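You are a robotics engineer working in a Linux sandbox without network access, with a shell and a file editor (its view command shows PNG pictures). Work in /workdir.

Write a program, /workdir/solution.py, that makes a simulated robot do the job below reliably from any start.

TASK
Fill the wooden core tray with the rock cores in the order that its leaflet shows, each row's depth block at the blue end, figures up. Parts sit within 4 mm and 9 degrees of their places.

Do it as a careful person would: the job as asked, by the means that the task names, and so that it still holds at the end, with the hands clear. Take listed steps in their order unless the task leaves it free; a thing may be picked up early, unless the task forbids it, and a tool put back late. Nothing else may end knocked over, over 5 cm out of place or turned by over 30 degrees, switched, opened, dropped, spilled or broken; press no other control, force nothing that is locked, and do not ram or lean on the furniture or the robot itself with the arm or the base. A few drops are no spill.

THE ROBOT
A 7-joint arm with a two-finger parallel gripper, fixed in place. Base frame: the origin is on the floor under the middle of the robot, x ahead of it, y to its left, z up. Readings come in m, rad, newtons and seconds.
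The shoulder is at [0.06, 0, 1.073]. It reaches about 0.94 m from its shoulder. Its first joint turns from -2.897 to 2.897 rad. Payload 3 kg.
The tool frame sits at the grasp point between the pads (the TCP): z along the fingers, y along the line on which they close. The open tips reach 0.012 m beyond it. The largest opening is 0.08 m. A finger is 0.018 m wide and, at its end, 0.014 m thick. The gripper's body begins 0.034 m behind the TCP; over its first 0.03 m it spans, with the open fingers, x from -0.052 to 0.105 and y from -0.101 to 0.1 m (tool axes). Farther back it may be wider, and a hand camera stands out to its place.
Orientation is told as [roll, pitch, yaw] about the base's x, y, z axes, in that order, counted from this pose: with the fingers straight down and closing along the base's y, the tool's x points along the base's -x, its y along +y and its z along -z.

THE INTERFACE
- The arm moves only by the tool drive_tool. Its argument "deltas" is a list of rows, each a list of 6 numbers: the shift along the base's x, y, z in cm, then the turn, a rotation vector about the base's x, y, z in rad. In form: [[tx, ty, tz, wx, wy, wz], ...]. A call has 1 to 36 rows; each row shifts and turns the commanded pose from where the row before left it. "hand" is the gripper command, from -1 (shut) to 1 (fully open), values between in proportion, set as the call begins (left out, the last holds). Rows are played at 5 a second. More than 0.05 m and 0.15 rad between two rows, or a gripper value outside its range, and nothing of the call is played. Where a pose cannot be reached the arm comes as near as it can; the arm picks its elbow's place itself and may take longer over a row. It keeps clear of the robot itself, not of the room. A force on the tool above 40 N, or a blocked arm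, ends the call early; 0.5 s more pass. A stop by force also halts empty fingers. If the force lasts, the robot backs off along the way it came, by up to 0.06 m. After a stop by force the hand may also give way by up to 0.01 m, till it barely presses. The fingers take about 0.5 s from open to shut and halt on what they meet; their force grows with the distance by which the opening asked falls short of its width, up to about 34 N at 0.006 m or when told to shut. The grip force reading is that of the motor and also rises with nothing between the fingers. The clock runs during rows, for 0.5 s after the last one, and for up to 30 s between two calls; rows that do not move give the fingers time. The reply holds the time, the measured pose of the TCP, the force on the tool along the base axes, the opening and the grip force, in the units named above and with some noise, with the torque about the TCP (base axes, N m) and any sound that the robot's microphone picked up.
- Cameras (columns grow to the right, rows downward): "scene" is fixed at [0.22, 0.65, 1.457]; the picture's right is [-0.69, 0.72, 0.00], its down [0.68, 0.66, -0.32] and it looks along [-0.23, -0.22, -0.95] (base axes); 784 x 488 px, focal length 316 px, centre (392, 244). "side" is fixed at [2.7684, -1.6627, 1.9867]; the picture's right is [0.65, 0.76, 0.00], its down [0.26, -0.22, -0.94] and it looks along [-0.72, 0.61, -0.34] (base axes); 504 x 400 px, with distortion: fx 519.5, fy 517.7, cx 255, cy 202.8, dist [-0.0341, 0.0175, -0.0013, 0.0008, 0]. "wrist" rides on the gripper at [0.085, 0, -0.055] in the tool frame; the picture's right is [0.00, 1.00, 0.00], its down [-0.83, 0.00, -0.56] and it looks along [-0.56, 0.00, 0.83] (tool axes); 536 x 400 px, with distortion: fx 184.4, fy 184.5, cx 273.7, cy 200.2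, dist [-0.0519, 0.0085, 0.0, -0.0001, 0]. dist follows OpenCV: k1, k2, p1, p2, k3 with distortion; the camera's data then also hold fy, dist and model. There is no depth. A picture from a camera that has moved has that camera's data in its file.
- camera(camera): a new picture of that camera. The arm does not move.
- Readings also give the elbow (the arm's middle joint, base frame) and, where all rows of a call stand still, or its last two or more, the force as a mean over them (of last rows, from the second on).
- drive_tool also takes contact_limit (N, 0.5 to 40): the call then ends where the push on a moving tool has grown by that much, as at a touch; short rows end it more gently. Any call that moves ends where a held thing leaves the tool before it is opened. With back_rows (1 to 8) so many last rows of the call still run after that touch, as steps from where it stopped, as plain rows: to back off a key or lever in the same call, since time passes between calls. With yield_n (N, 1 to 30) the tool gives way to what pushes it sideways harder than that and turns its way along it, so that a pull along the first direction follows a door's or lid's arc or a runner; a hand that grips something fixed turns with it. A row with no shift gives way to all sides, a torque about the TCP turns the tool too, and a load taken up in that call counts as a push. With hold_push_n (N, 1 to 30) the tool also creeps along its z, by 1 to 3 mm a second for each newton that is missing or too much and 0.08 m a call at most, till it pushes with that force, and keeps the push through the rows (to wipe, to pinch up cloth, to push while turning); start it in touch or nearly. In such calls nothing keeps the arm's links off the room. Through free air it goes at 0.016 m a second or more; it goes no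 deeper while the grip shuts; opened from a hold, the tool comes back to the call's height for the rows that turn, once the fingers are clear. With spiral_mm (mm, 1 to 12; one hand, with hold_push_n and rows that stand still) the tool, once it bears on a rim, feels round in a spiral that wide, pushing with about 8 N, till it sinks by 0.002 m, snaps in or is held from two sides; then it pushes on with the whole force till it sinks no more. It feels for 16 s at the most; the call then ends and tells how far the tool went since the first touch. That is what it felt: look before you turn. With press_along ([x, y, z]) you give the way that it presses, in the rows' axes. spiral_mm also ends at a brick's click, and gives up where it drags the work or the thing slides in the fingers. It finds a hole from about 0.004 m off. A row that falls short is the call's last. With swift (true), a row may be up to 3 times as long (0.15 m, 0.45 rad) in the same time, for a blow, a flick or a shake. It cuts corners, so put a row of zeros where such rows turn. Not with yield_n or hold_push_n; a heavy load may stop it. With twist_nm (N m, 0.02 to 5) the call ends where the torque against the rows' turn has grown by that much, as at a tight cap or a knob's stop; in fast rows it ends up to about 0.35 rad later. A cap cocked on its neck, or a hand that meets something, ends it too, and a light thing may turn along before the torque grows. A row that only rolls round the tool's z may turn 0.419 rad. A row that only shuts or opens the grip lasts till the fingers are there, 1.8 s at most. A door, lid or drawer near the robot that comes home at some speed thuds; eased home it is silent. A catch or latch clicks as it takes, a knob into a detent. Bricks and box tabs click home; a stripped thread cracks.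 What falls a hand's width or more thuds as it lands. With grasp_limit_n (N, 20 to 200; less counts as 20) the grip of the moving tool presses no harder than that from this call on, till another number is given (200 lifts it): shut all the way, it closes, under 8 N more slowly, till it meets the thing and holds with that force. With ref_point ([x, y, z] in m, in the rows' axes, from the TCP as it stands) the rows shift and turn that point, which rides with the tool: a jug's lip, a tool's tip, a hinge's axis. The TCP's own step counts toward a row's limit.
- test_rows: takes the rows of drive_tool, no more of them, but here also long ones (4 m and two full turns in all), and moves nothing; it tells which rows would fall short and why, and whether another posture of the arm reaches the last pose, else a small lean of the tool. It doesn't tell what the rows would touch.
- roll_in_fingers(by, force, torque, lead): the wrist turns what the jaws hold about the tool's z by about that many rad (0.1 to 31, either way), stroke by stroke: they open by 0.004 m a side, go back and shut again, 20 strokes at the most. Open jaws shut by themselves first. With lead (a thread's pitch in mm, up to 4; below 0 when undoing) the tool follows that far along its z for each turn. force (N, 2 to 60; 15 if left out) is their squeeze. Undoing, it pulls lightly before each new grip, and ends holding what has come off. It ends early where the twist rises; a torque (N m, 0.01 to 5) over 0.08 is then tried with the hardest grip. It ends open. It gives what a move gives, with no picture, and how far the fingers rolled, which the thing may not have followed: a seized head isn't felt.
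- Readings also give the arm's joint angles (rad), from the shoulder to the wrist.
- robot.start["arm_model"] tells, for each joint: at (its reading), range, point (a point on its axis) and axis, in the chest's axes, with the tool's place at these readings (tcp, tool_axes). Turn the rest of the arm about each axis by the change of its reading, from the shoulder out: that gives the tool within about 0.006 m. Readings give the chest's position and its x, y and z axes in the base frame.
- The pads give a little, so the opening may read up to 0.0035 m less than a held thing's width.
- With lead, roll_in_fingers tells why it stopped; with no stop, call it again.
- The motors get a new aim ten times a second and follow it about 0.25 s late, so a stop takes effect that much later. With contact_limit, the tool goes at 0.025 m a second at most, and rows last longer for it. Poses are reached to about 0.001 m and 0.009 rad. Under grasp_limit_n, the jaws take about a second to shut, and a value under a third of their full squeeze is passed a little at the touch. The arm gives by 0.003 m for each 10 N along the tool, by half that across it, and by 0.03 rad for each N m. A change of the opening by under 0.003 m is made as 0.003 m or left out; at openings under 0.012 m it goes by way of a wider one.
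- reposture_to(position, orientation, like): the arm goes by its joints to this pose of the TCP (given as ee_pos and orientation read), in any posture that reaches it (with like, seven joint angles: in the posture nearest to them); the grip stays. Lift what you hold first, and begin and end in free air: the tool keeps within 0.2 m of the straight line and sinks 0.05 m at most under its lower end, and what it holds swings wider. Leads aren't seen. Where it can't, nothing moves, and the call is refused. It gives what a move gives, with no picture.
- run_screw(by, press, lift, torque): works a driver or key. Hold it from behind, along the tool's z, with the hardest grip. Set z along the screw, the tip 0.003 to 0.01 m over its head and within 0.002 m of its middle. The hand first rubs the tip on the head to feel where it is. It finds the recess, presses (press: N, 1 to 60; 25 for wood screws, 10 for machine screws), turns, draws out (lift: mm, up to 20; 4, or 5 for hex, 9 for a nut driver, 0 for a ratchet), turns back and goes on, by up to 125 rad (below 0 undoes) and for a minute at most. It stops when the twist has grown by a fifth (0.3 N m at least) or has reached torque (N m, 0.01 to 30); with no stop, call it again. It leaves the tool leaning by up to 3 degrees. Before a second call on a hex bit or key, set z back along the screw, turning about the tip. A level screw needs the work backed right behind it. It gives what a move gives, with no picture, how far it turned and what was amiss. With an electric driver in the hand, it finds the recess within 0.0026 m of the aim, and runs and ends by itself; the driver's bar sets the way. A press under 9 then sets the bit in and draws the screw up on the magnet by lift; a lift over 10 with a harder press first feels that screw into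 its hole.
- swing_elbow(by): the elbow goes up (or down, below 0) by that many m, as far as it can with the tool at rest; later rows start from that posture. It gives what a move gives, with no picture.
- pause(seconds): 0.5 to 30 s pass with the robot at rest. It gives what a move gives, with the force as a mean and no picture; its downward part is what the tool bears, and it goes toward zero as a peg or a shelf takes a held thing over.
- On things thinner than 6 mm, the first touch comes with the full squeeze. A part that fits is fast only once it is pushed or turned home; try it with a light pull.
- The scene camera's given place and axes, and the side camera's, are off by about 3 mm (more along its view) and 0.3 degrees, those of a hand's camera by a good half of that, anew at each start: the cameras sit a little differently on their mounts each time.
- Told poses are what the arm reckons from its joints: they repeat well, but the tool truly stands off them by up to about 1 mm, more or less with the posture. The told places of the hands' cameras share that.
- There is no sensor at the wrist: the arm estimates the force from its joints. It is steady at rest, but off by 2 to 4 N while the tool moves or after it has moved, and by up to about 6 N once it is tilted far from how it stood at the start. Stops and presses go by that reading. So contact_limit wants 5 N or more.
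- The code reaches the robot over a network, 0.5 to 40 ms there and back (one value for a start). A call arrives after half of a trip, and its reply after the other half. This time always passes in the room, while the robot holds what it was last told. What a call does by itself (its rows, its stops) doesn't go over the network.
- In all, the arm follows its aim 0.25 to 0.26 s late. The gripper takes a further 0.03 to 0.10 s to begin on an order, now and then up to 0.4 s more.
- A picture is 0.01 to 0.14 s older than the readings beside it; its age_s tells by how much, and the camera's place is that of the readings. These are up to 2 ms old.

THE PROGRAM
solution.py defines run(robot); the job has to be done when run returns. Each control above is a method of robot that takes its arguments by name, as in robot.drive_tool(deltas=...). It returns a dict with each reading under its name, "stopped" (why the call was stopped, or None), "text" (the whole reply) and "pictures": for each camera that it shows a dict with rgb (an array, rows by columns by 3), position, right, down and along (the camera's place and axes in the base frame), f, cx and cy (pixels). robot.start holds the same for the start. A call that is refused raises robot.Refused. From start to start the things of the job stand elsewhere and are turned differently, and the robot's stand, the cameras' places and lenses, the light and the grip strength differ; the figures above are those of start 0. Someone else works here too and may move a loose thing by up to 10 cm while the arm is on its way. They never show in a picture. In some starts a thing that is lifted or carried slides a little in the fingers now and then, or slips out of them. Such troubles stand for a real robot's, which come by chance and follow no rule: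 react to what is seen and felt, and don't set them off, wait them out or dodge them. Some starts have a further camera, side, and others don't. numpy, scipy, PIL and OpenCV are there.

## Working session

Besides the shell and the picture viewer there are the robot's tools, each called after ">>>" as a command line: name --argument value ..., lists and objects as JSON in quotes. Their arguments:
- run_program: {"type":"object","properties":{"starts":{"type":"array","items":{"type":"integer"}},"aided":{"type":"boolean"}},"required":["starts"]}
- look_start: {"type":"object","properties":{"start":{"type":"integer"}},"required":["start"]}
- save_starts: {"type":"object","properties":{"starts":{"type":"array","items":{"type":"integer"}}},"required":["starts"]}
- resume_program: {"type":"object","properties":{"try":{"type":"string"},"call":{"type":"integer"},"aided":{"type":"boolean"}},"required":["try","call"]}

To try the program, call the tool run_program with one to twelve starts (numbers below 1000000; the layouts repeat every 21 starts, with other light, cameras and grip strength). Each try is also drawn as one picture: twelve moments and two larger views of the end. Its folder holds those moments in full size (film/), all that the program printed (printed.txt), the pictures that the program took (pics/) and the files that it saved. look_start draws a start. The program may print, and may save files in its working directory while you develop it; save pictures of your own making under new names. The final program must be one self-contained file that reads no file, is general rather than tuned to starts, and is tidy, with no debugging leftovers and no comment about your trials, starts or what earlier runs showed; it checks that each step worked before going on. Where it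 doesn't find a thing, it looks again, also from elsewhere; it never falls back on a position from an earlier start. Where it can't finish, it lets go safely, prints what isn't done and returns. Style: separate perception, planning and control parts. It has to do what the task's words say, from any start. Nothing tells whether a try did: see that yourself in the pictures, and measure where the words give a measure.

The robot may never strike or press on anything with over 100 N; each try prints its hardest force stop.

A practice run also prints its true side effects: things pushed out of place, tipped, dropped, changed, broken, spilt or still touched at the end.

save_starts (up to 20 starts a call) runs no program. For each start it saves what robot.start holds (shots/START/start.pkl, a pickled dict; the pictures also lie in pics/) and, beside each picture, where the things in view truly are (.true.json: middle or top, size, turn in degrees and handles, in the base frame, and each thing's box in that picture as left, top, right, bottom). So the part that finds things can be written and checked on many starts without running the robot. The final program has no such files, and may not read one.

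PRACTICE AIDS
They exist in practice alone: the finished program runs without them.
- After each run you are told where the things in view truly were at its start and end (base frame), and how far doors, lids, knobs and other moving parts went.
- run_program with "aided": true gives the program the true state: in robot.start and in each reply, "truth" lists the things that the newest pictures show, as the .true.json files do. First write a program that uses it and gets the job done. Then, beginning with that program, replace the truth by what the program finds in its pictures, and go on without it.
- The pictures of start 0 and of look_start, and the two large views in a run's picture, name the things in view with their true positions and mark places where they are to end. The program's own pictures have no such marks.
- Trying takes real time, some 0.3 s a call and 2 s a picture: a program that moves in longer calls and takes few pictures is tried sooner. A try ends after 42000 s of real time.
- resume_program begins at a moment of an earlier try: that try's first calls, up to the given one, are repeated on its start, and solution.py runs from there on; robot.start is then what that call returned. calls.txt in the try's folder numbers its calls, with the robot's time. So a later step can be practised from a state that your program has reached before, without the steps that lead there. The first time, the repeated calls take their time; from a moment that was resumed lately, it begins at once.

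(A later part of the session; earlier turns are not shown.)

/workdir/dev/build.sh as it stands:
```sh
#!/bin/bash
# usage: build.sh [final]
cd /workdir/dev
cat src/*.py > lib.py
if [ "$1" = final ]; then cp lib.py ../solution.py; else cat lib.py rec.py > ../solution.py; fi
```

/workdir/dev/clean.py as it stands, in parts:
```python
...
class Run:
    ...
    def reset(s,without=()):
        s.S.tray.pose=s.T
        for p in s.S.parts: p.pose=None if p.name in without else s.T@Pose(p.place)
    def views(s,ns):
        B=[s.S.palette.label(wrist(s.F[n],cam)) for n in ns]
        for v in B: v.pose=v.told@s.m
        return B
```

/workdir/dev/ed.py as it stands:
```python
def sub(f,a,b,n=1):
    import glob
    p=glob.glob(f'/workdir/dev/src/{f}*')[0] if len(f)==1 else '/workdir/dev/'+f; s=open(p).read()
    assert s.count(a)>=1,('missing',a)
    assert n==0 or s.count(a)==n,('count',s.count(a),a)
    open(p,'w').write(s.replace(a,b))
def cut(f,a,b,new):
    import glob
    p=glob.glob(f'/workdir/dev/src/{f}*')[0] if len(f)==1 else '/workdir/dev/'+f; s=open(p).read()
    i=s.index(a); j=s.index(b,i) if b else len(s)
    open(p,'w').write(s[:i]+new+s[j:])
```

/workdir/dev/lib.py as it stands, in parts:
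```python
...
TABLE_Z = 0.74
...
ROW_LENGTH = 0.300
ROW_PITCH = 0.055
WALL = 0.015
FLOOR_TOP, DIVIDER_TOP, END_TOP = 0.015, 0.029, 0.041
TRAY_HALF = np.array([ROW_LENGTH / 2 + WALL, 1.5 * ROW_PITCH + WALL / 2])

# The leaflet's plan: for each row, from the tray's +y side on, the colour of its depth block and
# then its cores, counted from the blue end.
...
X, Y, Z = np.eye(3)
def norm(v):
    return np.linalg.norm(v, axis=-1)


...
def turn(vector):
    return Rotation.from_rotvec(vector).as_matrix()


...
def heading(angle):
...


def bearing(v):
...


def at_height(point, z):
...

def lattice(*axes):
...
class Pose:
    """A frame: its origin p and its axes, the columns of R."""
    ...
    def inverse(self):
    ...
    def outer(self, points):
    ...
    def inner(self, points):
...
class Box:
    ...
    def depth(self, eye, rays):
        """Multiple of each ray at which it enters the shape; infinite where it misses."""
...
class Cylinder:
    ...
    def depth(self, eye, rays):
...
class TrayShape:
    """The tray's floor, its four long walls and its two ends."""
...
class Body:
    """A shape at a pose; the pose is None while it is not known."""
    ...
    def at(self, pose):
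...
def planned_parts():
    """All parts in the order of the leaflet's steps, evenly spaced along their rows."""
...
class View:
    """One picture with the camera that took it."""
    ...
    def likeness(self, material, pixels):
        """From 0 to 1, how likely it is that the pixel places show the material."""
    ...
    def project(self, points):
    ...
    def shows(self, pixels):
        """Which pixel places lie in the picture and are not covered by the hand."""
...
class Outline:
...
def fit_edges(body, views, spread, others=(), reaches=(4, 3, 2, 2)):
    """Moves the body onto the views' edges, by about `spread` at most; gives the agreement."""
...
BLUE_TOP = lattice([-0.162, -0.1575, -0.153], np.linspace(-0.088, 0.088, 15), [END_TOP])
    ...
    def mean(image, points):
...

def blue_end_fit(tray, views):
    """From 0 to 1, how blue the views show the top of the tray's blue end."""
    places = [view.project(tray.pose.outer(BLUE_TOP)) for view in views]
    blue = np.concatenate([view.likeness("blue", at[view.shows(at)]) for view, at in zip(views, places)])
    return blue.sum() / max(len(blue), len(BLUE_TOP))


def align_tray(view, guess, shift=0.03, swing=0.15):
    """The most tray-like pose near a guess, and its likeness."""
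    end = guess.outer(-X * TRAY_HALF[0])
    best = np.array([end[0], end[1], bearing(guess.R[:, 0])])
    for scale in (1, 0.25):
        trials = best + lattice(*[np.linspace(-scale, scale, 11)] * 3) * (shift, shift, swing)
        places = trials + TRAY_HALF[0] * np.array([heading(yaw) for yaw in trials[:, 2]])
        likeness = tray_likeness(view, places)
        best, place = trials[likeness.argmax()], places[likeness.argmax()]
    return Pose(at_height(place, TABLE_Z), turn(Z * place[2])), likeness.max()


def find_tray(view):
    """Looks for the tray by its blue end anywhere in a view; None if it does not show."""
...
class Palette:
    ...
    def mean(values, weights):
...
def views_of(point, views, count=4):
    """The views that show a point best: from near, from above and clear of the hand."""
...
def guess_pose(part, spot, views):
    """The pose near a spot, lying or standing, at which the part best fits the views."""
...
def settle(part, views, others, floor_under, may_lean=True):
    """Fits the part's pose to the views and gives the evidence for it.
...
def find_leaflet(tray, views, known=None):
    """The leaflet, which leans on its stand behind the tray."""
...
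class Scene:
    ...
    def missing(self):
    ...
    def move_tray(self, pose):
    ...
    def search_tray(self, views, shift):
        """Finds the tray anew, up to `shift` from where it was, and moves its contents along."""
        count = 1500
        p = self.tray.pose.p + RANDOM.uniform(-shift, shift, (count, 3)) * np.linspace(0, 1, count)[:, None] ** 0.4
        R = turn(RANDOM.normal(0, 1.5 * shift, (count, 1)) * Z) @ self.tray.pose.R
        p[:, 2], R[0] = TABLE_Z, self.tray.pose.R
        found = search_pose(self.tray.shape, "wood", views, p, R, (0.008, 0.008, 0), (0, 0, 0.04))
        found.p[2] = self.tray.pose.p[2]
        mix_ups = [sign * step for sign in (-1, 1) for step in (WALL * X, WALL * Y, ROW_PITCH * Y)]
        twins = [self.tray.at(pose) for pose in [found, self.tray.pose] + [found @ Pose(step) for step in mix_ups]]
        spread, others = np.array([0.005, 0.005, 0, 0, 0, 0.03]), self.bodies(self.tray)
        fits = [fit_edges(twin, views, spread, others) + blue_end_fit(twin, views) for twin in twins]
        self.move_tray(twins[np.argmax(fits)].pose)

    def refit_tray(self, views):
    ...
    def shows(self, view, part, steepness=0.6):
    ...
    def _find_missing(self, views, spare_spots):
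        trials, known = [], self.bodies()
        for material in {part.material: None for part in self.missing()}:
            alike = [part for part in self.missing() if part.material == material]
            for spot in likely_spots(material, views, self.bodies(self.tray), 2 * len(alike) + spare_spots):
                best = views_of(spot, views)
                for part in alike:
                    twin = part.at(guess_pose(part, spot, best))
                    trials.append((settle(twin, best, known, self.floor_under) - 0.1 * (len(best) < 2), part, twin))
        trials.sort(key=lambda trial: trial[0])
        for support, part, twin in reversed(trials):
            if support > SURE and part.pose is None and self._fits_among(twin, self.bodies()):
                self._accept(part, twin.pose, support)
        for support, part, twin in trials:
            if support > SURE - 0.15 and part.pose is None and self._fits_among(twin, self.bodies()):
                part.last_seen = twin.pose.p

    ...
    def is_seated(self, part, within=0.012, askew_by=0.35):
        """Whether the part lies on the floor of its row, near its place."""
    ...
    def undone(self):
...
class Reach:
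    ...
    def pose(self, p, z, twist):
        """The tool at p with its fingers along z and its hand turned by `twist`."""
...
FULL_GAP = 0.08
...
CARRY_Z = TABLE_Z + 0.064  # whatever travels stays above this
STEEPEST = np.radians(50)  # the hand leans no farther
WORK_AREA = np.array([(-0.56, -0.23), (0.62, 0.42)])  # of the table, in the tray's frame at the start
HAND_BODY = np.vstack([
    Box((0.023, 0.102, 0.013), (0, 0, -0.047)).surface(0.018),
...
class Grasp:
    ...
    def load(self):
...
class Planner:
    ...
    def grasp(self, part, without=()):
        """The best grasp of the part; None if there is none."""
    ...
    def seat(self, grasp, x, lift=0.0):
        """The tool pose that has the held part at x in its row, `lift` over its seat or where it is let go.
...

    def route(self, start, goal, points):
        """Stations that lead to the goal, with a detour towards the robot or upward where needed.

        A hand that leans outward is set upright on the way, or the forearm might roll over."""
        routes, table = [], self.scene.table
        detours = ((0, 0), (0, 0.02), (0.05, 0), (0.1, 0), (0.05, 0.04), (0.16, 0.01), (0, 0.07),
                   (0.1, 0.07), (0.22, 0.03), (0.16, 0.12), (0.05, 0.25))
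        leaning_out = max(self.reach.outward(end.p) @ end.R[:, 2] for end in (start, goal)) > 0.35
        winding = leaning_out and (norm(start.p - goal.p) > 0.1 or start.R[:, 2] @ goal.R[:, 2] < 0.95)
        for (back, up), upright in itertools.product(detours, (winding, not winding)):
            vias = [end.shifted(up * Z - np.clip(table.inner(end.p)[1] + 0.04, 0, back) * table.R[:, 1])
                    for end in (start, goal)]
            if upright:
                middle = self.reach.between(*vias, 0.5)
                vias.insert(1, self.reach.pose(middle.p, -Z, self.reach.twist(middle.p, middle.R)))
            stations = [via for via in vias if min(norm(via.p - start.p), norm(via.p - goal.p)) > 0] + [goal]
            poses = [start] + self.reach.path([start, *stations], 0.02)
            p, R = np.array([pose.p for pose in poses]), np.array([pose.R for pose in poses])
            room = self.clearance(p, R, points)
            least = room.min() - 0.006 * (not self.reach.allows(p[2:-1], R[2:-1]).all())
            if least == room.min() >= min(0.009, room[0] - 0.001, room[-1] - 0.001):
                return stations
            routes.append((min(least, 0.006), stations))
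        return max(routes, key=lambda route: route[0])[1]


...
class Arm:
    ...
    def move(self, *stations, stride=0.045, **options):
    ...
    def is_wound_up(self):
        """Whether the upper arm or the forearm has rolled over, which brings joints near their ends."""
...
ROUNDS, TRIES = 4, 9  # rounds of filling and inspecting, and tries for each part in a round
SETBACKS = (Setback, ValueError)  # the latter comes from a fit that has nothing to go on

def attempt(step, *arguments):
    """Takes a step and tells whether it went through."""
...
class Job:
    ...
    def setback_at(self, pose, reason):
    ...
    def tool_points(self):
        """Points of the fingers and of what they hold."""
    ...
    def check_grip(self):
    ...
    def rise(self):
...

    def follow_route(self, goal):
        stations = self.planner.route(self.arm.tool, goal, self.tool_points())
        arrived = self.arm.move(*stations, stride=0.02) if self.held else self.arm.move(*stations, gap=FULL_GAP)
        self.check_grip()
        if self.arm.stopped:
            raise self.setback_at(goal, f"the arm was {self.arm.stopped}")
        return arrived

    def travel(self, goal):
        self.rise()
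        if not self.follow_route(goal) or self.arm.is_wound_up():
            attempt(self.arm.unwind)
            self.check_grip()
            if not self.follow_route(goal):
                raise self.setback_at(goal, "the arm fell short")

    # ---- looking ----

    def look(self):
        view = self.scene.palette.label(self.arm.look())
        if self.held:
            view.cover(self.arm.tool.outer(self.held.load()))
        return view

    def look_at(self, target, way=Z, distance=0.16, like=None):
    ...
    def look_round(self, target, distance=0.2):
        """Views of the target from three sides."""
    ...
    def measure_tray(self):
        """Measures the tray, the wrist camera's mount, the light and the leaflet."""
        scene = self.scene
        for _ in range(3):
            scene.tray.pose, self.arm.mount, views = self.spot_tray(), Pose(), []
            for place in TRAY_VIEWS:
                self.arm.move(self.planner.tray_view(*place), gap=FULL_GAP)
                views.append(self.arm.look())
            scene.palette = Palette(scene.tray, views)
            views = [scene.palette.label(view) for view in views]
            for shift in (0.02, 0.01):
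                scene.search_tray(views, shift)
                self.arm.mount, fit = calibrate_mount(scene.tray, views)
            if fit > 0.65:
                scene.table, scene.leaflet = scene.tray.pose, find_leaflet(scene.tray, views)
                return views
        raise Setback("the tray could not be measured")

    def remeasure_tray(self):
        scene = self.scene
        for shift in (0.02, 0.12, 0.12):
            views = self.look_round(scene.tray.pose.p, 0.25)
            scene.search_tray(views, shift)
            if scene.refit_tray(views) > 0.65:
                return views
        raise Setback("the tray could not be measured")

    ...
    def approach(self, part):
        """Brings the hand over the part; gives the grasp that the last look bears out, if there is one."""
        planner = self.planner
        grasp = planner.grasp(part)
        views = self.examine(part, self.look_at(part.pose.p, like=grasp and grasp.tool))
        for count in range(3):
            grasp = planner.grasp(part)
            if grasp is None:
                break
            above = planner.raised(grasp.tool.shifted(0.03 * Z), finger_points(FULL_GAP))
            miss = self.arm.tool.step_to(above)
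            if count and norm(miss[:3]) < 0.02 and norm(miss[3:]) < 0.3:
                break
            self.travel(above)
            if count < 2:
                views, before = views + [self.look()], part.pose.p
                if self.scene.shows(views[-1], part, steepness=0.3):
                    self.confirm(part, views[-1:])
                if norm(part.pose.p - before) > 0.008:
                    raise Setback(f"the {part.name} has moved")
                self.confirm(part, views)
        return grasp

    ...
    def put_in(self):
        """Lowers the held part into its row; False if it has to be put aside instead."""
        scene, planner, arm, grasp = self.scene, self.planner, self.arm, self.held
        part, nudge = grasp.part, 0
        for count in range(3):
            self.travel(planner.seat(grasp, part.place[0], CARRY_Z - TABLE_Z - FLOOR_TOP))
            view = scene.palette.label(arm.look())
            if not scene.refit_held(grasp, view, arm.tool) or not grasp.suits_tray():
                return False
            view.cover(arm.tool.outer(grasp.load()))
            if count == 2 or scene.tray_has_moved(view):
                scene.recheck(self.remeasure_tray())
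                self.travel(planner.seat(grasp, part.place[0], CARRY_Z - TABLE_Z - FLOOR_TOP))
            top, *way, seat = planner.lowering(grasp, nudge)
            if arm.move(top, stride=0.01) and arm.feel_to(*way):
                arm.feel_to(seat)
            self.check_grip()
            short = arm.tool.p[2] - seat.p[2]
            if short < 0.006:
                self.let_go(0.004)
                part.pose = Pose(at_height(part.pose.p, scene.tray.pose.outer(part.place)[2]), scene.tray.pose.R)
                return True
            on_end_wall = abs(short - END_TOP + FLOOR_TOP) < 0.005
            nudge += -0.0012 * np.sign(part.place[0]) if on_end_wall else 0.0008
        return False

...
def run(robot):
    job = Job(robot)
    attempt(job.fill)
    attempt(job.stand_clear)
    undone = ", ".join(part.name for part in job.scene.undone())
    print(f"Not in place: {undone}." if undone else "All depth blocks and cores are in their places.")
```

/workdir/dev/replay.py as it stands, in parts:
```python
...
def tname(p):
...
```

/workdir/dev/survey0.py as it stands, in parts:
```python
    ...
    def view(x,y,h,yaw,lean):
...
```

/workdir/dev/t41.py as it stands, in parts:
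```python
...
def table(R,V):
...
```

View /workdir/dev/o.png

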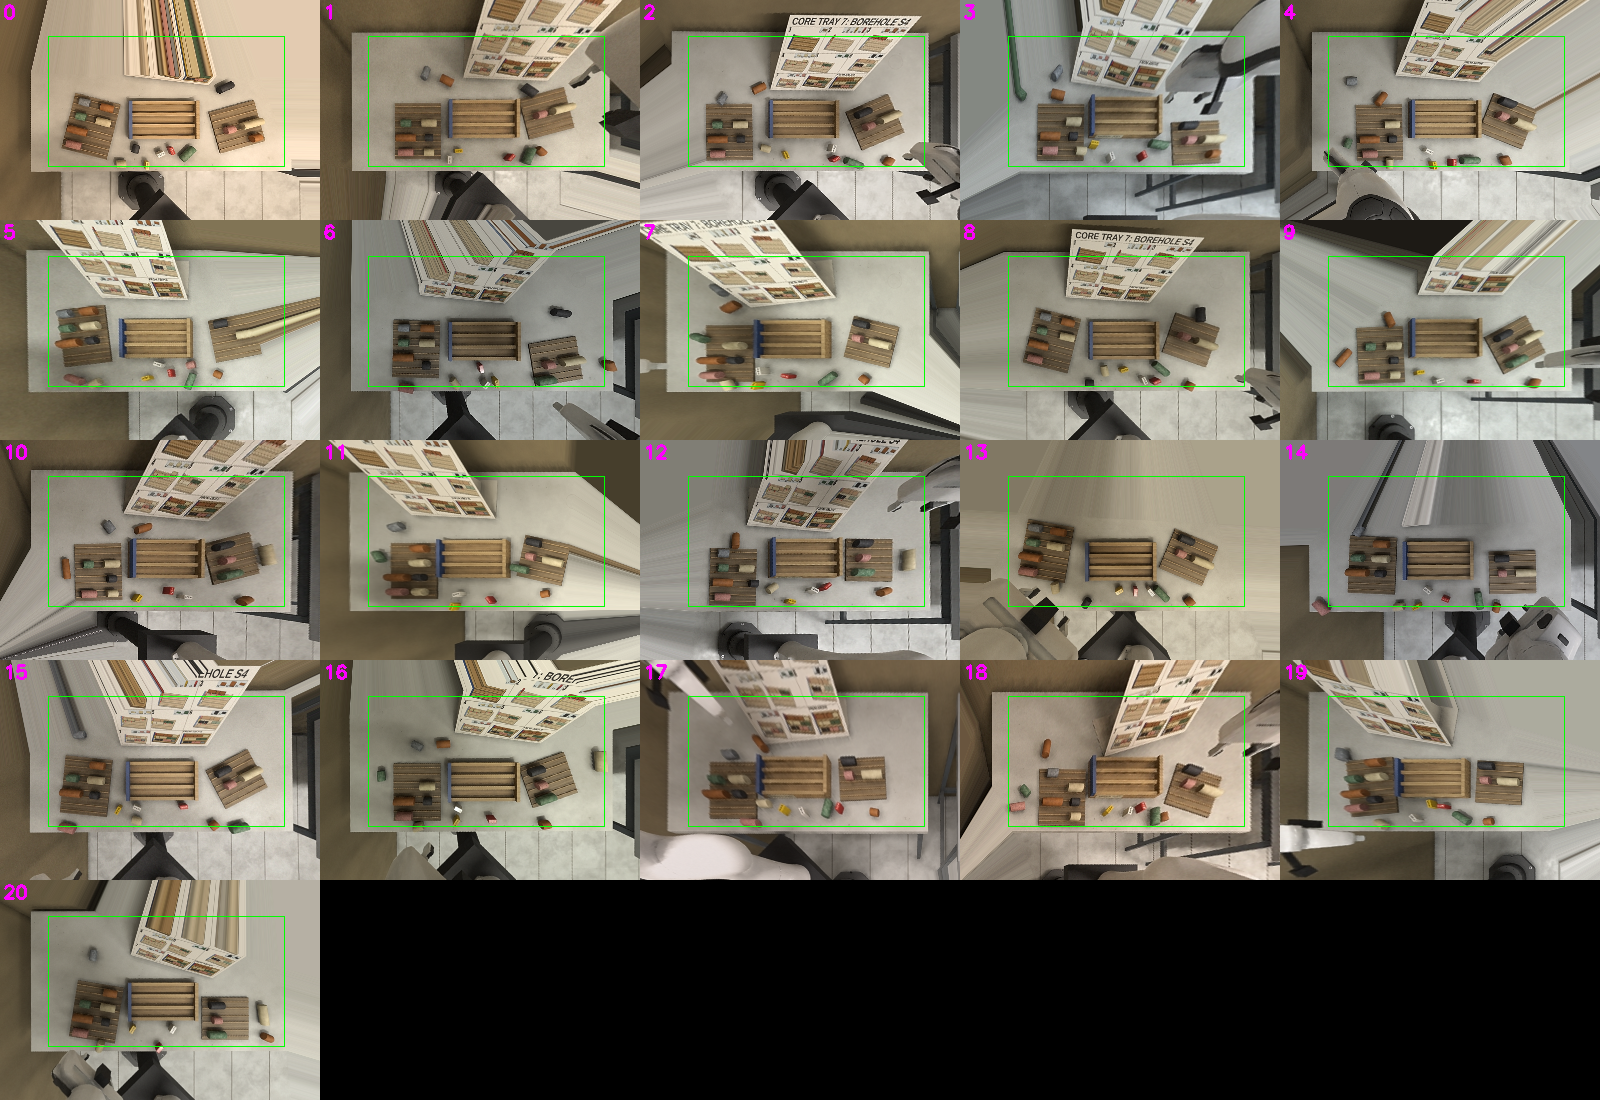

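```bash
cd /workdir/dev && cat > t44.py <<'E'
import pickle,glob,json
from lib import *
from replay import tname
def layout(s):
    st=pickle.load(open(f'/workdir/shots/{s}/start.pkl','rb')); T=find_tray(View(st['pictures']['scene'])); D={}
    for f in glob.glob(f'/workdir/shots/{s}/pics/*.true.json'):
        d=json.load(open(f)); d=d if isinstance(d,list) else d.get('things',d)
        for t in d: D[t['name']]=t
    P=planned_parts()
    for p in P:
        t=D.get(tname(p))
        if t: p.pose=T.inverse()@Pose(t['centre'],turn(Z*np.radians([v for k,v in t.items() if 'turn' in k or 'yaw' in k][0])))
    return P
tray=Body(TrayShape(),Pose())
def H(bodies,pts):
    top=np.zeros(len(pts))
    for b in bodies:
        if norm(pts[0,:2]-b.pose.p[:2])<(.27 if b is tray else .12):
            e=at_height(pts,.2) if pts.ndim==1 else pts*(1,1,0)+(0,0,.2)
            boxes=b.shape.dividers+b.shape.ends if b is tray else [b.shape]
            for sh in boxes:
                if isinstance(sh,Box): d=sh.depth(b.pose.inner(e),np.tile(-Z@b.pose.R,(len(e),1))); top=np.maximum(top,.2-d)
                else: q=b.pose.inner(e); top=np.maximum(top,np.where((abs(q[:,0])<b.length/2)&(abs(q[:,1])<.018),b.pose.p[2]+np.sqrt(np.maximum(.018**2-q[:,1]**2,0)),0))
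    return top
def hazard(part,bodies,xy,yaw):
    u=lattice(np.linspace(-.5,.5,13)*part.length,np.linspace(-.0175,.0175,29)); und=np.c_[u,-np.sqrt(.018**2-u[:,1]**2)]
    R=turn(Z*yaw); pts=und@R.T+(*xy,0); h=H(bodies,pts); z=h-und[:,2]; k=z>z.max()-.0005
    if h[k].max()<.005: return 0
    off=u[k,1].mean(); tip=abs(u[k,0]).min()>.3*part.length
    if abs(off)<.001 and not tip: return 0
    way=-np.sign(off)*R[:,1] if abs(off)>=.001 else -np.sign(u[k,0].mean())*R[:,0]
    L=.3 if not tip else .15 if abs(off)>=.001 else .08
    ray=np.r_[xy,0]+np.arange(.02,L,.005)[:,None]*way
    if np.any((abs(ray[:,0])<.165)&(abs(ray[:,1])<.074)): return 0
    out=np.nonzero((ray[:,1]<-.255)|(abs(ray[:,0])>.65))[0]
    return 0 if not len(out) else min(1,2*(1-out[0]/len(ray)))*(.5 if tip else 1)
def wrap(a): return (a+np.pi/2)%np.pi-np.pi/2
def straight(a,yaw,g): return [(*a,yaw),(*g,0)]
def lane(a,yaw,g,yl=-.0275):
    y=max(g[1],yl); v1=(np.clip(a[0],-.2,.2),y)
    return [(*a,yaw),(*v1,0),(g[0],y,0),(*g,0)]
def lane_keep(a,yaw,g,yl=-.0275):
    y=max(g[1],yl); v1=(np.clip(a[0],-.2,.2),y)
    return [(*a,yaw),(*v1,yaw),(g[0],y,0),(*g,0)]
def lane_across(a,yaw,g,yl=-.0275):
    y=max(g[1],yl); v1=(np.clip(a[0],-.2,.2),y)
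    if abs(a[0])<.2 and a[1]<0: q=np.sign(yaw)*np.pi/2; return [(*a,yaw),(*a,q),(*v1,q),(g[0],y,0),(*g,0)]
    return lane_keep(a,yaw,g)
def one_via(a,yaw,g):
    if a[1]>0: return straight(a,yaw,g)
    return [(*a,yaw),(np.clip(a[0],-.2,.2),0,yaw),(*g,0)]
def one_via2(a,yaw,g):
    if a[1]>0: return straight(a,yaw,g)
    return [(*a,yaw),(np.clip(a[0],-.2,.2),0,yaw),(g[0],max(g[1],-.0275),0),(*g,0)]
def back(a,yaw,g):
    if a[1]>-.0275: return lane_keep(a,yaw,g)
    y=max(g[1],-.0275)
    return [(*a,yaw),(a[0],-.0275,yaw),(g[0],y,0),(*g,0)]
Ls=[layout(s) for s in range(21)]
for f in (straight,lane,lane_keep,lane_across,one_via,one_via2,back):
    tot=time=0; by={}
    for P0 in Ls:
        P=[p.at(p.pose) for p in P0]
        for p in P:
            if p.pose is not None and p.is_core:
                B=[tray]+[q for q in P if q is not p and q.pose is not None]
                S=np.array(f(p.pose.p[:2],wrap(bearing(p.pose.R[:,0])),p.place[:2])); time+=1.5
                for a,b in zip(S,S[1:]):
                    t=max(norm(b[:2]-a[:2])/.077,abs(b[2]-a[2])/.55); n=int(t/.05)+1; time+=t
                    for s in (np.arange(n)+.5)/n: c=a+s*(b-a); h=hazard(p,B,c[:2],c[2])*t/n; tot+=h; k=p.material[:3]+p.name[:2]; by[k]=by.get(k,0)+h
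            p.pose=Pose(p.place)
    print(f.__name__,'hazard s/layout %.2f of %.0f'%(tot/21,time/21),{k:round(v/21,2) for k,v in by.items() if v>.5})
E
time python3 t44.py 2>&1 | sed 's/np.float64//g'
```

```text
straight hazard s/layout 3.20 of 82 {'san95': (0.36), 'san40': (0.1), 'lim48': (0.21), 'lim96': (0.12), 'sch80': (0.1), 'bas40': (0.76), 'gra40': (0.03), 'gra72': (1.52)}
lane hazard s/layout 0.89 of 88 {'san95': (0.21), 'san40': (0.16), 'lim48': (0.19), 'lim96': (0.14), 'sch80': (0.15), 'bas40': (0.03)}
lane_keep hazard s/layout 0.77 of 89 {'san95': (0.23), 'san40': (0.11), 'lim48': (0.16), 'lim96': (0.12), 'sch80': (0.12)}
lane_across hazard s/layout 0.67 of 92 {'san95': (0.23), 'san40': (0.11), 'lim48': (0.12), 'lim96': (0.12), 'sch80': (0.08)}
one_via hazard s/layout 0.91 of 86 {'san95': (0.4), 'san40': (0.1), 'lim48': (0.16), 'lim96': (0.11), 'sch80': (0.12)}
one_via2 hazard s/layout 0.91 of 87 {'san95': (0.4), 'san40': (0.1), 'lim48': (0.16), 'lim96': (0.11), 'sch80': (0.12)}
back hazard s/layout 0.78 of 91 {'san95': (0.22), 'san40': (0.11), 'lim48': (0.15), 'lim96': (0.1), 'sch80': (0.17)}
real	1m53.569s
user	1m53.030s
sys	0m0.928s
```

```bash
cd /workdir/dev && python3 - <<'E'
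from ed import *
sub('t44.py',"Ls=[layout","""def mk(c,yv,lim):
    def f(a,yaw,g):
        if a[1]>lim: return straight(a,yaw,g)
        return [(*a,yaw),(np.clip(a[0],-c,c),yv,0),(*g,0)]
    f.__name__=f'via {c} {yv} {lim}'; return f
Ls=[layout""")
sub('t44.py',"(straight,lane,lane_keep,lane_across,one_via,one_via2,back)","(mk(.2,0,0),mk(.2,0,-.055),mk(.165,0,-.055),mk(.23,0,-.055),mk(.2,-.0275,-.055))")
E
python3 t44.py 2>&1 | sed 's/np.float64//g'
```

```text
via 0.2 0 0 hazard s/layout 0.99 of 85 {'san95': (0.36), 'san40': (0.14), 'lim48': (0.19), 'lim96': (0.12), 'sch80': (0.15)}
via 0.2 0 -0.055 hazard s/layout 0.98 of 85 {'san95': (0.35), 'san40': (0.14), 'lim48': (0.19), 'lim96': (0.11), 'sch80': (0.15)}
via 0.165 0 -0.055 hazard s/layout 0.95 of 84 {'san95': (0.39), 'san40': (0.13), 'lim48': (0.17), 'lim96': (0.12), 'sch80': (0.11)}
via 0.23 0 -0.055 hazard s/layout 0.97 of 85 {'san95': (0.3), 'san40': (0.19), 'lim48': (0.16), 'lim96': (0.1), 'sch80': (0.18)}
via 0.2 -0.0275 -0.055 hazard s/layout 1.01 of 84 {'san95': (0.39), 'san40': (0.13), 'lim48': (0.2), 'lim96': (0.13), 'sch80': (0.12), 'bas40': (0.03)}
```

```bash
cd /workdir/dev && cp -r src src_030 && python3 - <<'E'
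from ed import *
# (a) tray score
cut('e','def blue_end_fit','def align_tray','''def blue_on_end(tray, views):
    """How much blue the views show on the top of the tray's blue end."""
    places = [view.project(tray.pose.outer(BLUE_TOP)) for view in views]
    return sum(view.likeness("blue", at[view.shows(at)]).sum() for view, at in zip(views, places))


''')
sub('g','''        fits = [fit_edges(twin, views, spread, others) + blue_end_fit(twin, views) for twin in twins]
        self.move_tray(twins[np.argmax(fits)].pose)
''','''        edges = np.array([fit_edges(twin, views, spread, others) for twin in twins])
        blue = np.array([blue_on_end(twin, views) for twin in twins])
        self.move_tray(twins[np.argmax(edges + 1.5 * blue / max(blue.max(), len(BLUE_TOP) / 2))].pose)
''')
# (b) off-table finds
sub('a','''TRAY_HALF = np.array([ROW_LENGTH / 2 + WALL, 1.5 * ROW_PITCH + WALL / 2])
''','''TRAY_HALF = np.array([ROW_LENGTH / 2 + WALL, 1.5 * ROW_PITCH + WALL / 2])
TABLE_AREA = np.array([(-0.65, -0.255), (0.65, 0.445)])  # corners of the table top round the tray as first found
''')
sub('i','''WORK_AREA = np.array([(-0.56, -0.23), (0.62, 0.42)])  # of the table, in the tray's frame at the start
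''','''WORK_AREA = TABLE_AREA + [(0.09, 0.025), (-0.03, -0.025)]
''')
sub('g','''                best = views_of(spot, views)
                for part in alike:
                    twin = part.at(guess_pose(part, spot, best))
                    trials.append((settle(twin, best, known, self.floor_under) - 0.1 * (len(best) < 2), part, twin))
''','''                best, flat = views_of(spot, views), self.table.inner(spot)[:2]
                doubt = 0.1 * (len(best) < 2) + 4 * norm(flat - np.clip(flat, *TABLE_AREA))
                for part in alike:
                    twin = part.at(guess_pose(part, spot, best))
                    trials.append((settle(twin, best, known, self.floor_under) - doubt, part, twin))
''')
# (c) way in
sub('i','''    def route(self, start, goal, points):''','''    def way_in(self, start, goal):
        """Poses by which a held part comes over the tray and on to the goal.

        It keeps from passing along the near wall: a core that fell there would roll off the table."""
        tray = self.scene.tray.pose
        x, y, _ = tray.inner(start.p)
        over_middle_row = Pose(at_height(tray.outer(np.clip(x, -0.2, 0.2) * X), goal.p[2]), goal.R)
        return [over_middle_row, goal] if y < -1.2 * ROW_PITCH else [goal]

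    def route(self, start, goal, points):''')
cut('m','    def follow_route','    # ---- looking','''    def follow_route(self, *goals):
        stations = [station for leg in itertools.pairwise([self.arm.tool, *goals])
                    for station in self.planner.route(*leg, self.tool_points())]
        arrived = self.arm.move(*stations, stride=0.02) if self.held else self.arm.move(*stations, gap=FULL_GAP)
        self.check_grip()
        if self.arm.stopped:
            raise self.setback_at(goals[-1], f"the arm was {self.arm.stopped}")
        return arrived

    def travel(self, *goals):
        self.rise()
        if not self.follow_route(*goals) or self.arm.is_wound_up():
            attempt(self.arm.unwind)
            self.check_grip()
            if not self.follow_route(goals[-1]):
                raise self.setback_at(goals[-1], "the arm fell short")

''')
sub('m','''        for count in range(3):
            self.travel(planner.seat(grasp, part.place[0], CARRY_Z - TABLE_Z - FLOOR_TOP))
''','''        for count in range(3):
            self.travel(*planner.way_in(arm.tool, planner.seat(grasp, part.place[0], lift)))
''')
sub('m',"self.travel(planner.seat(grasp, part.place[0], CARRY_Z - TABLE_Z - FLOOR_TOP))","self.travel(planner.seat(grasp, part.place[0], lift))")
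sub('m',"part, nudge = grasp.part, 0","part, lift, nudge = grasp.part, CARRY_Z - TABLE_Z - FLOOR_TOP, 0")
# (d) report
sub('m','''    undone = ", ".join(part.name for part in job.scene.undone())''','''    undone = ", ".join(part.name for part in job.scene.parts if not job.scene.is_seated(part, *TOLERANCE))''')
sub('m','''SETBACKS = (''','''TOLERANCE = (0.0035, np.radians(8))  # of the task, less what a measurement may be off
SETBACKS = (''')
E
grep -n "blue_end_fit" src/*; ./build.sh final; cp ../solution.py cand.py; cp final_030.py ../solution.py
cat > t45.py <<'E'
from clean import *
import lib
R=Run('031_start210'); S=R.S
S.leaflet=find_leaflet(S.tray,R.views(R.calls[:5]))
# phantoms
st=lib.settle
def spy(p,v,*a):
    r=st(p,v,*a); q=S.table.inner(p.pose.p)
    if r>.3: print('     ',round(r,2),len(v),np.round(q,3))
    return r
lib.settle=spy
ns=[n for n in R.calls if 440<n<737]
for i in range(0,len(ns)-10,11):
    V=R.views(ns[i:i+11]); R.reset(['40 mm basalt core']); print(ns[i]); S._find_missing(V,9); print('   missing',[p.name for p in S.missing()])
E
python3 t45.py
```

```text
442
   missing ['40 mm basalt core']
468
      0.39 1 [-0.167 -0.463  0.041]
      0.4 2 [ 0.751 -0.301  0.018]
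   missing ['40 mm basalt core']
490
      0.31 1 [ 0.675 -0.243  0.026]
   missing ['40 mm basalt core']
512
      0.53 1 [ 0.751 -0.271  0.021]
   missing ['40 mm basalt core']
534
      0.33 3 [ 0.749 -0.289  0.021]
   missing ['40 mm basalt core']
556
      0.38 1 [0.653 0.009 0.024]
      0.34 1 [0.644 0.147 0.023]
   missing ['40 mm basalt core']
578
      0.34 2 [-0.194 -0.597  0.031]
      0.49 1 [ 0.75  -0.271  0.026]
   missing ['40 mm basalt core']
617
      0.66 4 [-0.039 -0.442  0.035]
      0.33 4 [-0.379 -0.325  0.019]
      0.58 1 [-0.116 -0.054  0.033]
      0.5 4 [ 0.132 -0.06   0.026]
   missing ['40 mm basalt core']
669
      0.37 3 [-0.053 -0.456  0.026]
      0.38 1 [0.662 0.281 0.024]
   missing ['40 mm basalt core']
701
      0.44 1 [ 0.751 -0.271  0.022]
   missing ['40 mm basalt core']
```

```bash
cd /workdir/dev; cat > t46.py <<'E'
from clean import *
import os
from multiprocessing import Pool
cv2.setNumThreads(1)
def one(job):
    r,ns,full,seed=job; R=Run(r); S=R.S; rng=np.random.default_rng(seed); V=R.views([R.calls[i] for i in ns] if max(ns)<9 else ns); out=[]
    for k in range(4):
        a=rng.uniform(0,7); d=rng.uniform(.01,.1); yaw=rng.normal(0,.08); row=[d]
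        R.reset(['40 mm basalt core']*r.endswith('210') if full else [p.name for p in S.parts]); S.move_tray(R.T@Pose(d*heading(a),turn(Z*yaw)))
        for sh in (.02,.12,.12):
            S.search_tray(V,sh); f=S.refit_tray(V); n=sum(v.shows(v.project(S.tray.pose.outer(BLUE_TOP))).sum() for v in V); row+=[norm(S.tray.pose.p-R.T.p),f,blue_on_end(S.tray,V)/max(n,20)]
        out.append(row+[full])
    return out
if __name__=='__main__':
    rs=sorted(r for r in os.listdir('../runs') if r[:3] in('030',))
    J=[('031_start210',ns,1,i) for i,ns in enumerate(((689,691,693),(712,714,716),(737,739,741)))]+[(r,(-5,-3,-1),1,i+5) for i,r in enumerate(rs[:4])]+[(r,(0,2,4),0,i+15) for i,r in enumerate(rs[:4])]
    A=np.array(sum(Pool(2).map(one,J),[])); np.set_printoptions(precision=3,suppress=True,linewidth=150); print(A)
E
time OMP_NUM_THREADS=1 OPENBLAS_NUM_THREADS=1 python3 t46.py
```

```text
[[0.034 0.    0.932 0.511 0.    0.912 0.508 0.    0.913 0.508 1.   ]
 [0.083 0.015 0.725 0.149 0.    0.912 0.508 0.    0.913 0.507 1.   ]
 [0.076 0.    0.929 0.511 0.    0.911 0.509 0.    0.914 0.508 1.   ]
 [0.083 0.015 0.727 0.149 0.    0.916 0.508 0.    0.913 0.507 1.   ]
 [0.096 0.031 0.598 0.    0.001 0.918 0.573 0.001 0.92  0.572 1.   ]
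 [0.038 0.001 0.915 0.571 0.001 0.921 0.572 0.001 0.92  0.573 1.   ]
 [0.047 0.001 0.919 0.573 0.001 0.921 0.573 0.001 0.921 0.573 1.   ]
 [0.078 0.018 0.605 0.064 0.001 0.921 0.572 0.001 0.92  0.573 1.   ]
 [0.037 0.001 0.894 0.903 0.001 0.894 0.903 0.001 0.894 0.903 1.   ]
 [0.064 0.055 0.864 0.873 0.001 0.895 0.903 0.001 0.894 0.903 1.   ]
 [0.015 0.001 0.885 0.903 0.001 0.894 0.903 0.001 0.897 0.903 1.   ]
 [0.061 0.001 0.894 0.903 0.001 0.894 0.903 0.001 0.894 0.903 1.   ]
 [0.083 0.058 0.754 0.    0.001 0.962 0.574 0.001 0.959 0.574 1.   ]
 [0.015 0.001 0.963 0.574 0.001 0.953 0.575 0.001 0.959 0.576 1.   ]
 [0.014 0.001 0.959 0.574 0.001 0.955 0.575 0.001 0.962 0.575 1.   ]
 [0.069 0.055 0.688 0.368 0.001 0.956 0.574 0.001 0.957 0.575 1.   ]
 [0.041 0.001 0.981 0.756 0.001 0.975 0.755 0.001 0.977 0.755 1.   ]
 [0.099 0.075 0.578 0.    0.001 0.973 0.754 0.001 0.977 0.755 1.   ]
 [0.04  0.001 0.977 0.755 0.001 0.972 0.755 0.001 0.977 0.755 1.   ]
 [0.015 0.001 0.974 0.754 0.001 0.978 0.755 0.001 0.977 0.755 1.   ]
 [0.091 0.    0.957 0.727 0.    0.957 0.727 0.    0.957 0.728 1.   ]
 [0.037 0.    0.954 0.727 0.    0.957 0.727 0.    0.959 0.728 1.   ]
 [0.084 0.082 0.599 0.    0.    0.955 0.727 0.    0.959 0.728 1.   ]
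 [0.037 0.    0.957 0.726 0.    0.955 0.728 0.    0.954 0.727 1.   ]
 [0.099 0.055 0.853 0.336 0.001 0.98  0.577 0.001 0.977 0.578 1.   ]
 [0.088 0.091 0.58  0.    0.001 0.982 0.577 0.001 0.979 0.578 1.   ]
 [0.044 0.001 0.98  0.578 0.001 0.978 0.578 0.001 0.98  0.577 1.   ]
 [0.032 0.001 0.984 0.578 0.001 0.98  0.578 0.001 0.979 0.577 1.   ]
 [0.083 0.    0.971 0.983 0.    0.973 0.983 0.    0.972 0.983 0.   ]
 [0.061 0.    0.971 0.983 0.    0.972 0.983 0.    0.973 0.983 0.   ]
 [0.041 0.    0.971 0.983 0.    0.971 0.983 0.    0.972 0.983 0.   ]
 [0.08  0.    0.971 0.983 0.    0.972 0.983 0.    0.972 0.983 0.   ]
 [0.049 0.    0.986 0.976 0.    0.986 0.976 0.    0.987 0.976 0.   ]
 [0.066 0.055 0.822 0.703 0.    0.986 0.975 0.    0.986 0.976 0.   ]
 [0.087 0.    0.986 0.976 0.    0.986 0.976 0.    0.986 0.976 0.   ]
 [0.027 0.    0.986 0.976 0.    0.986 0.976 0.    0.986 0.976 0.   ]
 [0.024 0.    0.925 0.981 0.    0.925 0.981 0.    0.922 0.981 0.   ]
 [0.029 0.    0.923 0.981 0.    0.921 0.981 0.    0.922 0.981 0.   ]
 [0.076 0.    0.923 0.981 0.    0.922 0.981 0.    0.924 0.981 0.   ]
 [0.064 0.    0.925 0.981 0.    0.921 0.981 0.    0.923 0.981 0.   ]
 [0.075 0.    0.972 0.978 0.    0.971 0.978 0.    0.971 0.978 0.   ]
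 [0.097 0.055 0.788 0.704 0.    0.972 0.977 0.    0.972 0.978 0.   ]
 [0.062 0.    0.972 0.978 0.    0.972 0.978 0.    0.97  0.978 0.   ]
 [0.038 0.    0.972 0.978 0.    0.971 0.978 0.    0.971 0.978 0.   ]]
real	0m40.799s
user	1m14.478s
sys	0m0.132s
```

```bash
cd /workdir/dev && python3 - <<'E'
from ed import *
sub('m','''        for shift in (0.02, 0.12, 0.12):
            views = self.look_round(scene.tray.pose.p, 0.25)
            scene.search_tray(views, shift)
''','''        for _ in range(3):
            views = self.look_round(scene.tray.pose.p, 0.25)
            for shift in (0.02, 0.12):
                scene.search_tray(views, shift)
''')
E
./build.sh; python3 -m pyflakes lib.py 2>&1 | head; awk 'length>120' lib.py; cat rep.py | head -30; cat d.sh
```

```text
python3.13: No module named pyflakes
"""short report of runs: python rep.py 009 [-v]"""
import sys,glob,re,os
from replay import *
for d in sorted(glob.glob(f'/workdir/runs/{sys.argv[1]}*'),key=os.path.getmtime):
    run=d.split('/')[-1]
    if not os.path.exists(d+'/dbg.txt'): print(run,'no dbg'); continue
    T=open(d+'/dbg.txt').read().split('\n'); print('==',run,T[-2])
    for l in T:
        if re.search(r'SETBACK|WOUND|FAILED|ASIDE|SLID|DRAGGED|MOVED|  short|Traceback|confirm \w+ False|held False|direct False|missing \[.+\]|leaflet None',l): print('  ',re.sub(r'stopped in row (\d+): (.{22}).* \[',r'row \1 \2 [',l)[:130])
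    L=pickle.load(open(d+'/log.pkl','rb')); st=L[-1][2].get('notes',{}).get('state')
    if not st: continue
    tray=Pose(*st['tray']); P=planned_parts(); tr={}
    for n,kw,r in L: tr.update({t['name']:t for t in r.get('truth',[])})
    m=np.array([(tray.inner(x[0])-p.place)*1000 if x else [99]*3 for p,x in zip(P,st['parts'])])
    print('   seen x',' '.join('%.1f'%v for v in m[:,0]),'max xy %.1f'%norm(m[:,:2]).max())
    if tr:
        t=np.array([(tray.inner(np.array(tr[tname(p)]['centre']))-p.place)*1000 for p in P]); print('   true x',' '.join('%.1f'%v for v in t[:,0]),'max %.1f'%norm(t).max(),'maxy %.1f'%abs(t[:,1]).max())
#!/bin/bash
# d.sh RUN a b
awk -F'[][]' -v a=$2 -v b=$3 '/^\[/ && $2>=a && $2<=b' /workdir/runs/$1/dbg.txt | grep -v Traceback | sed 's/  */ /g' | cut -c1-${4:-120}
```

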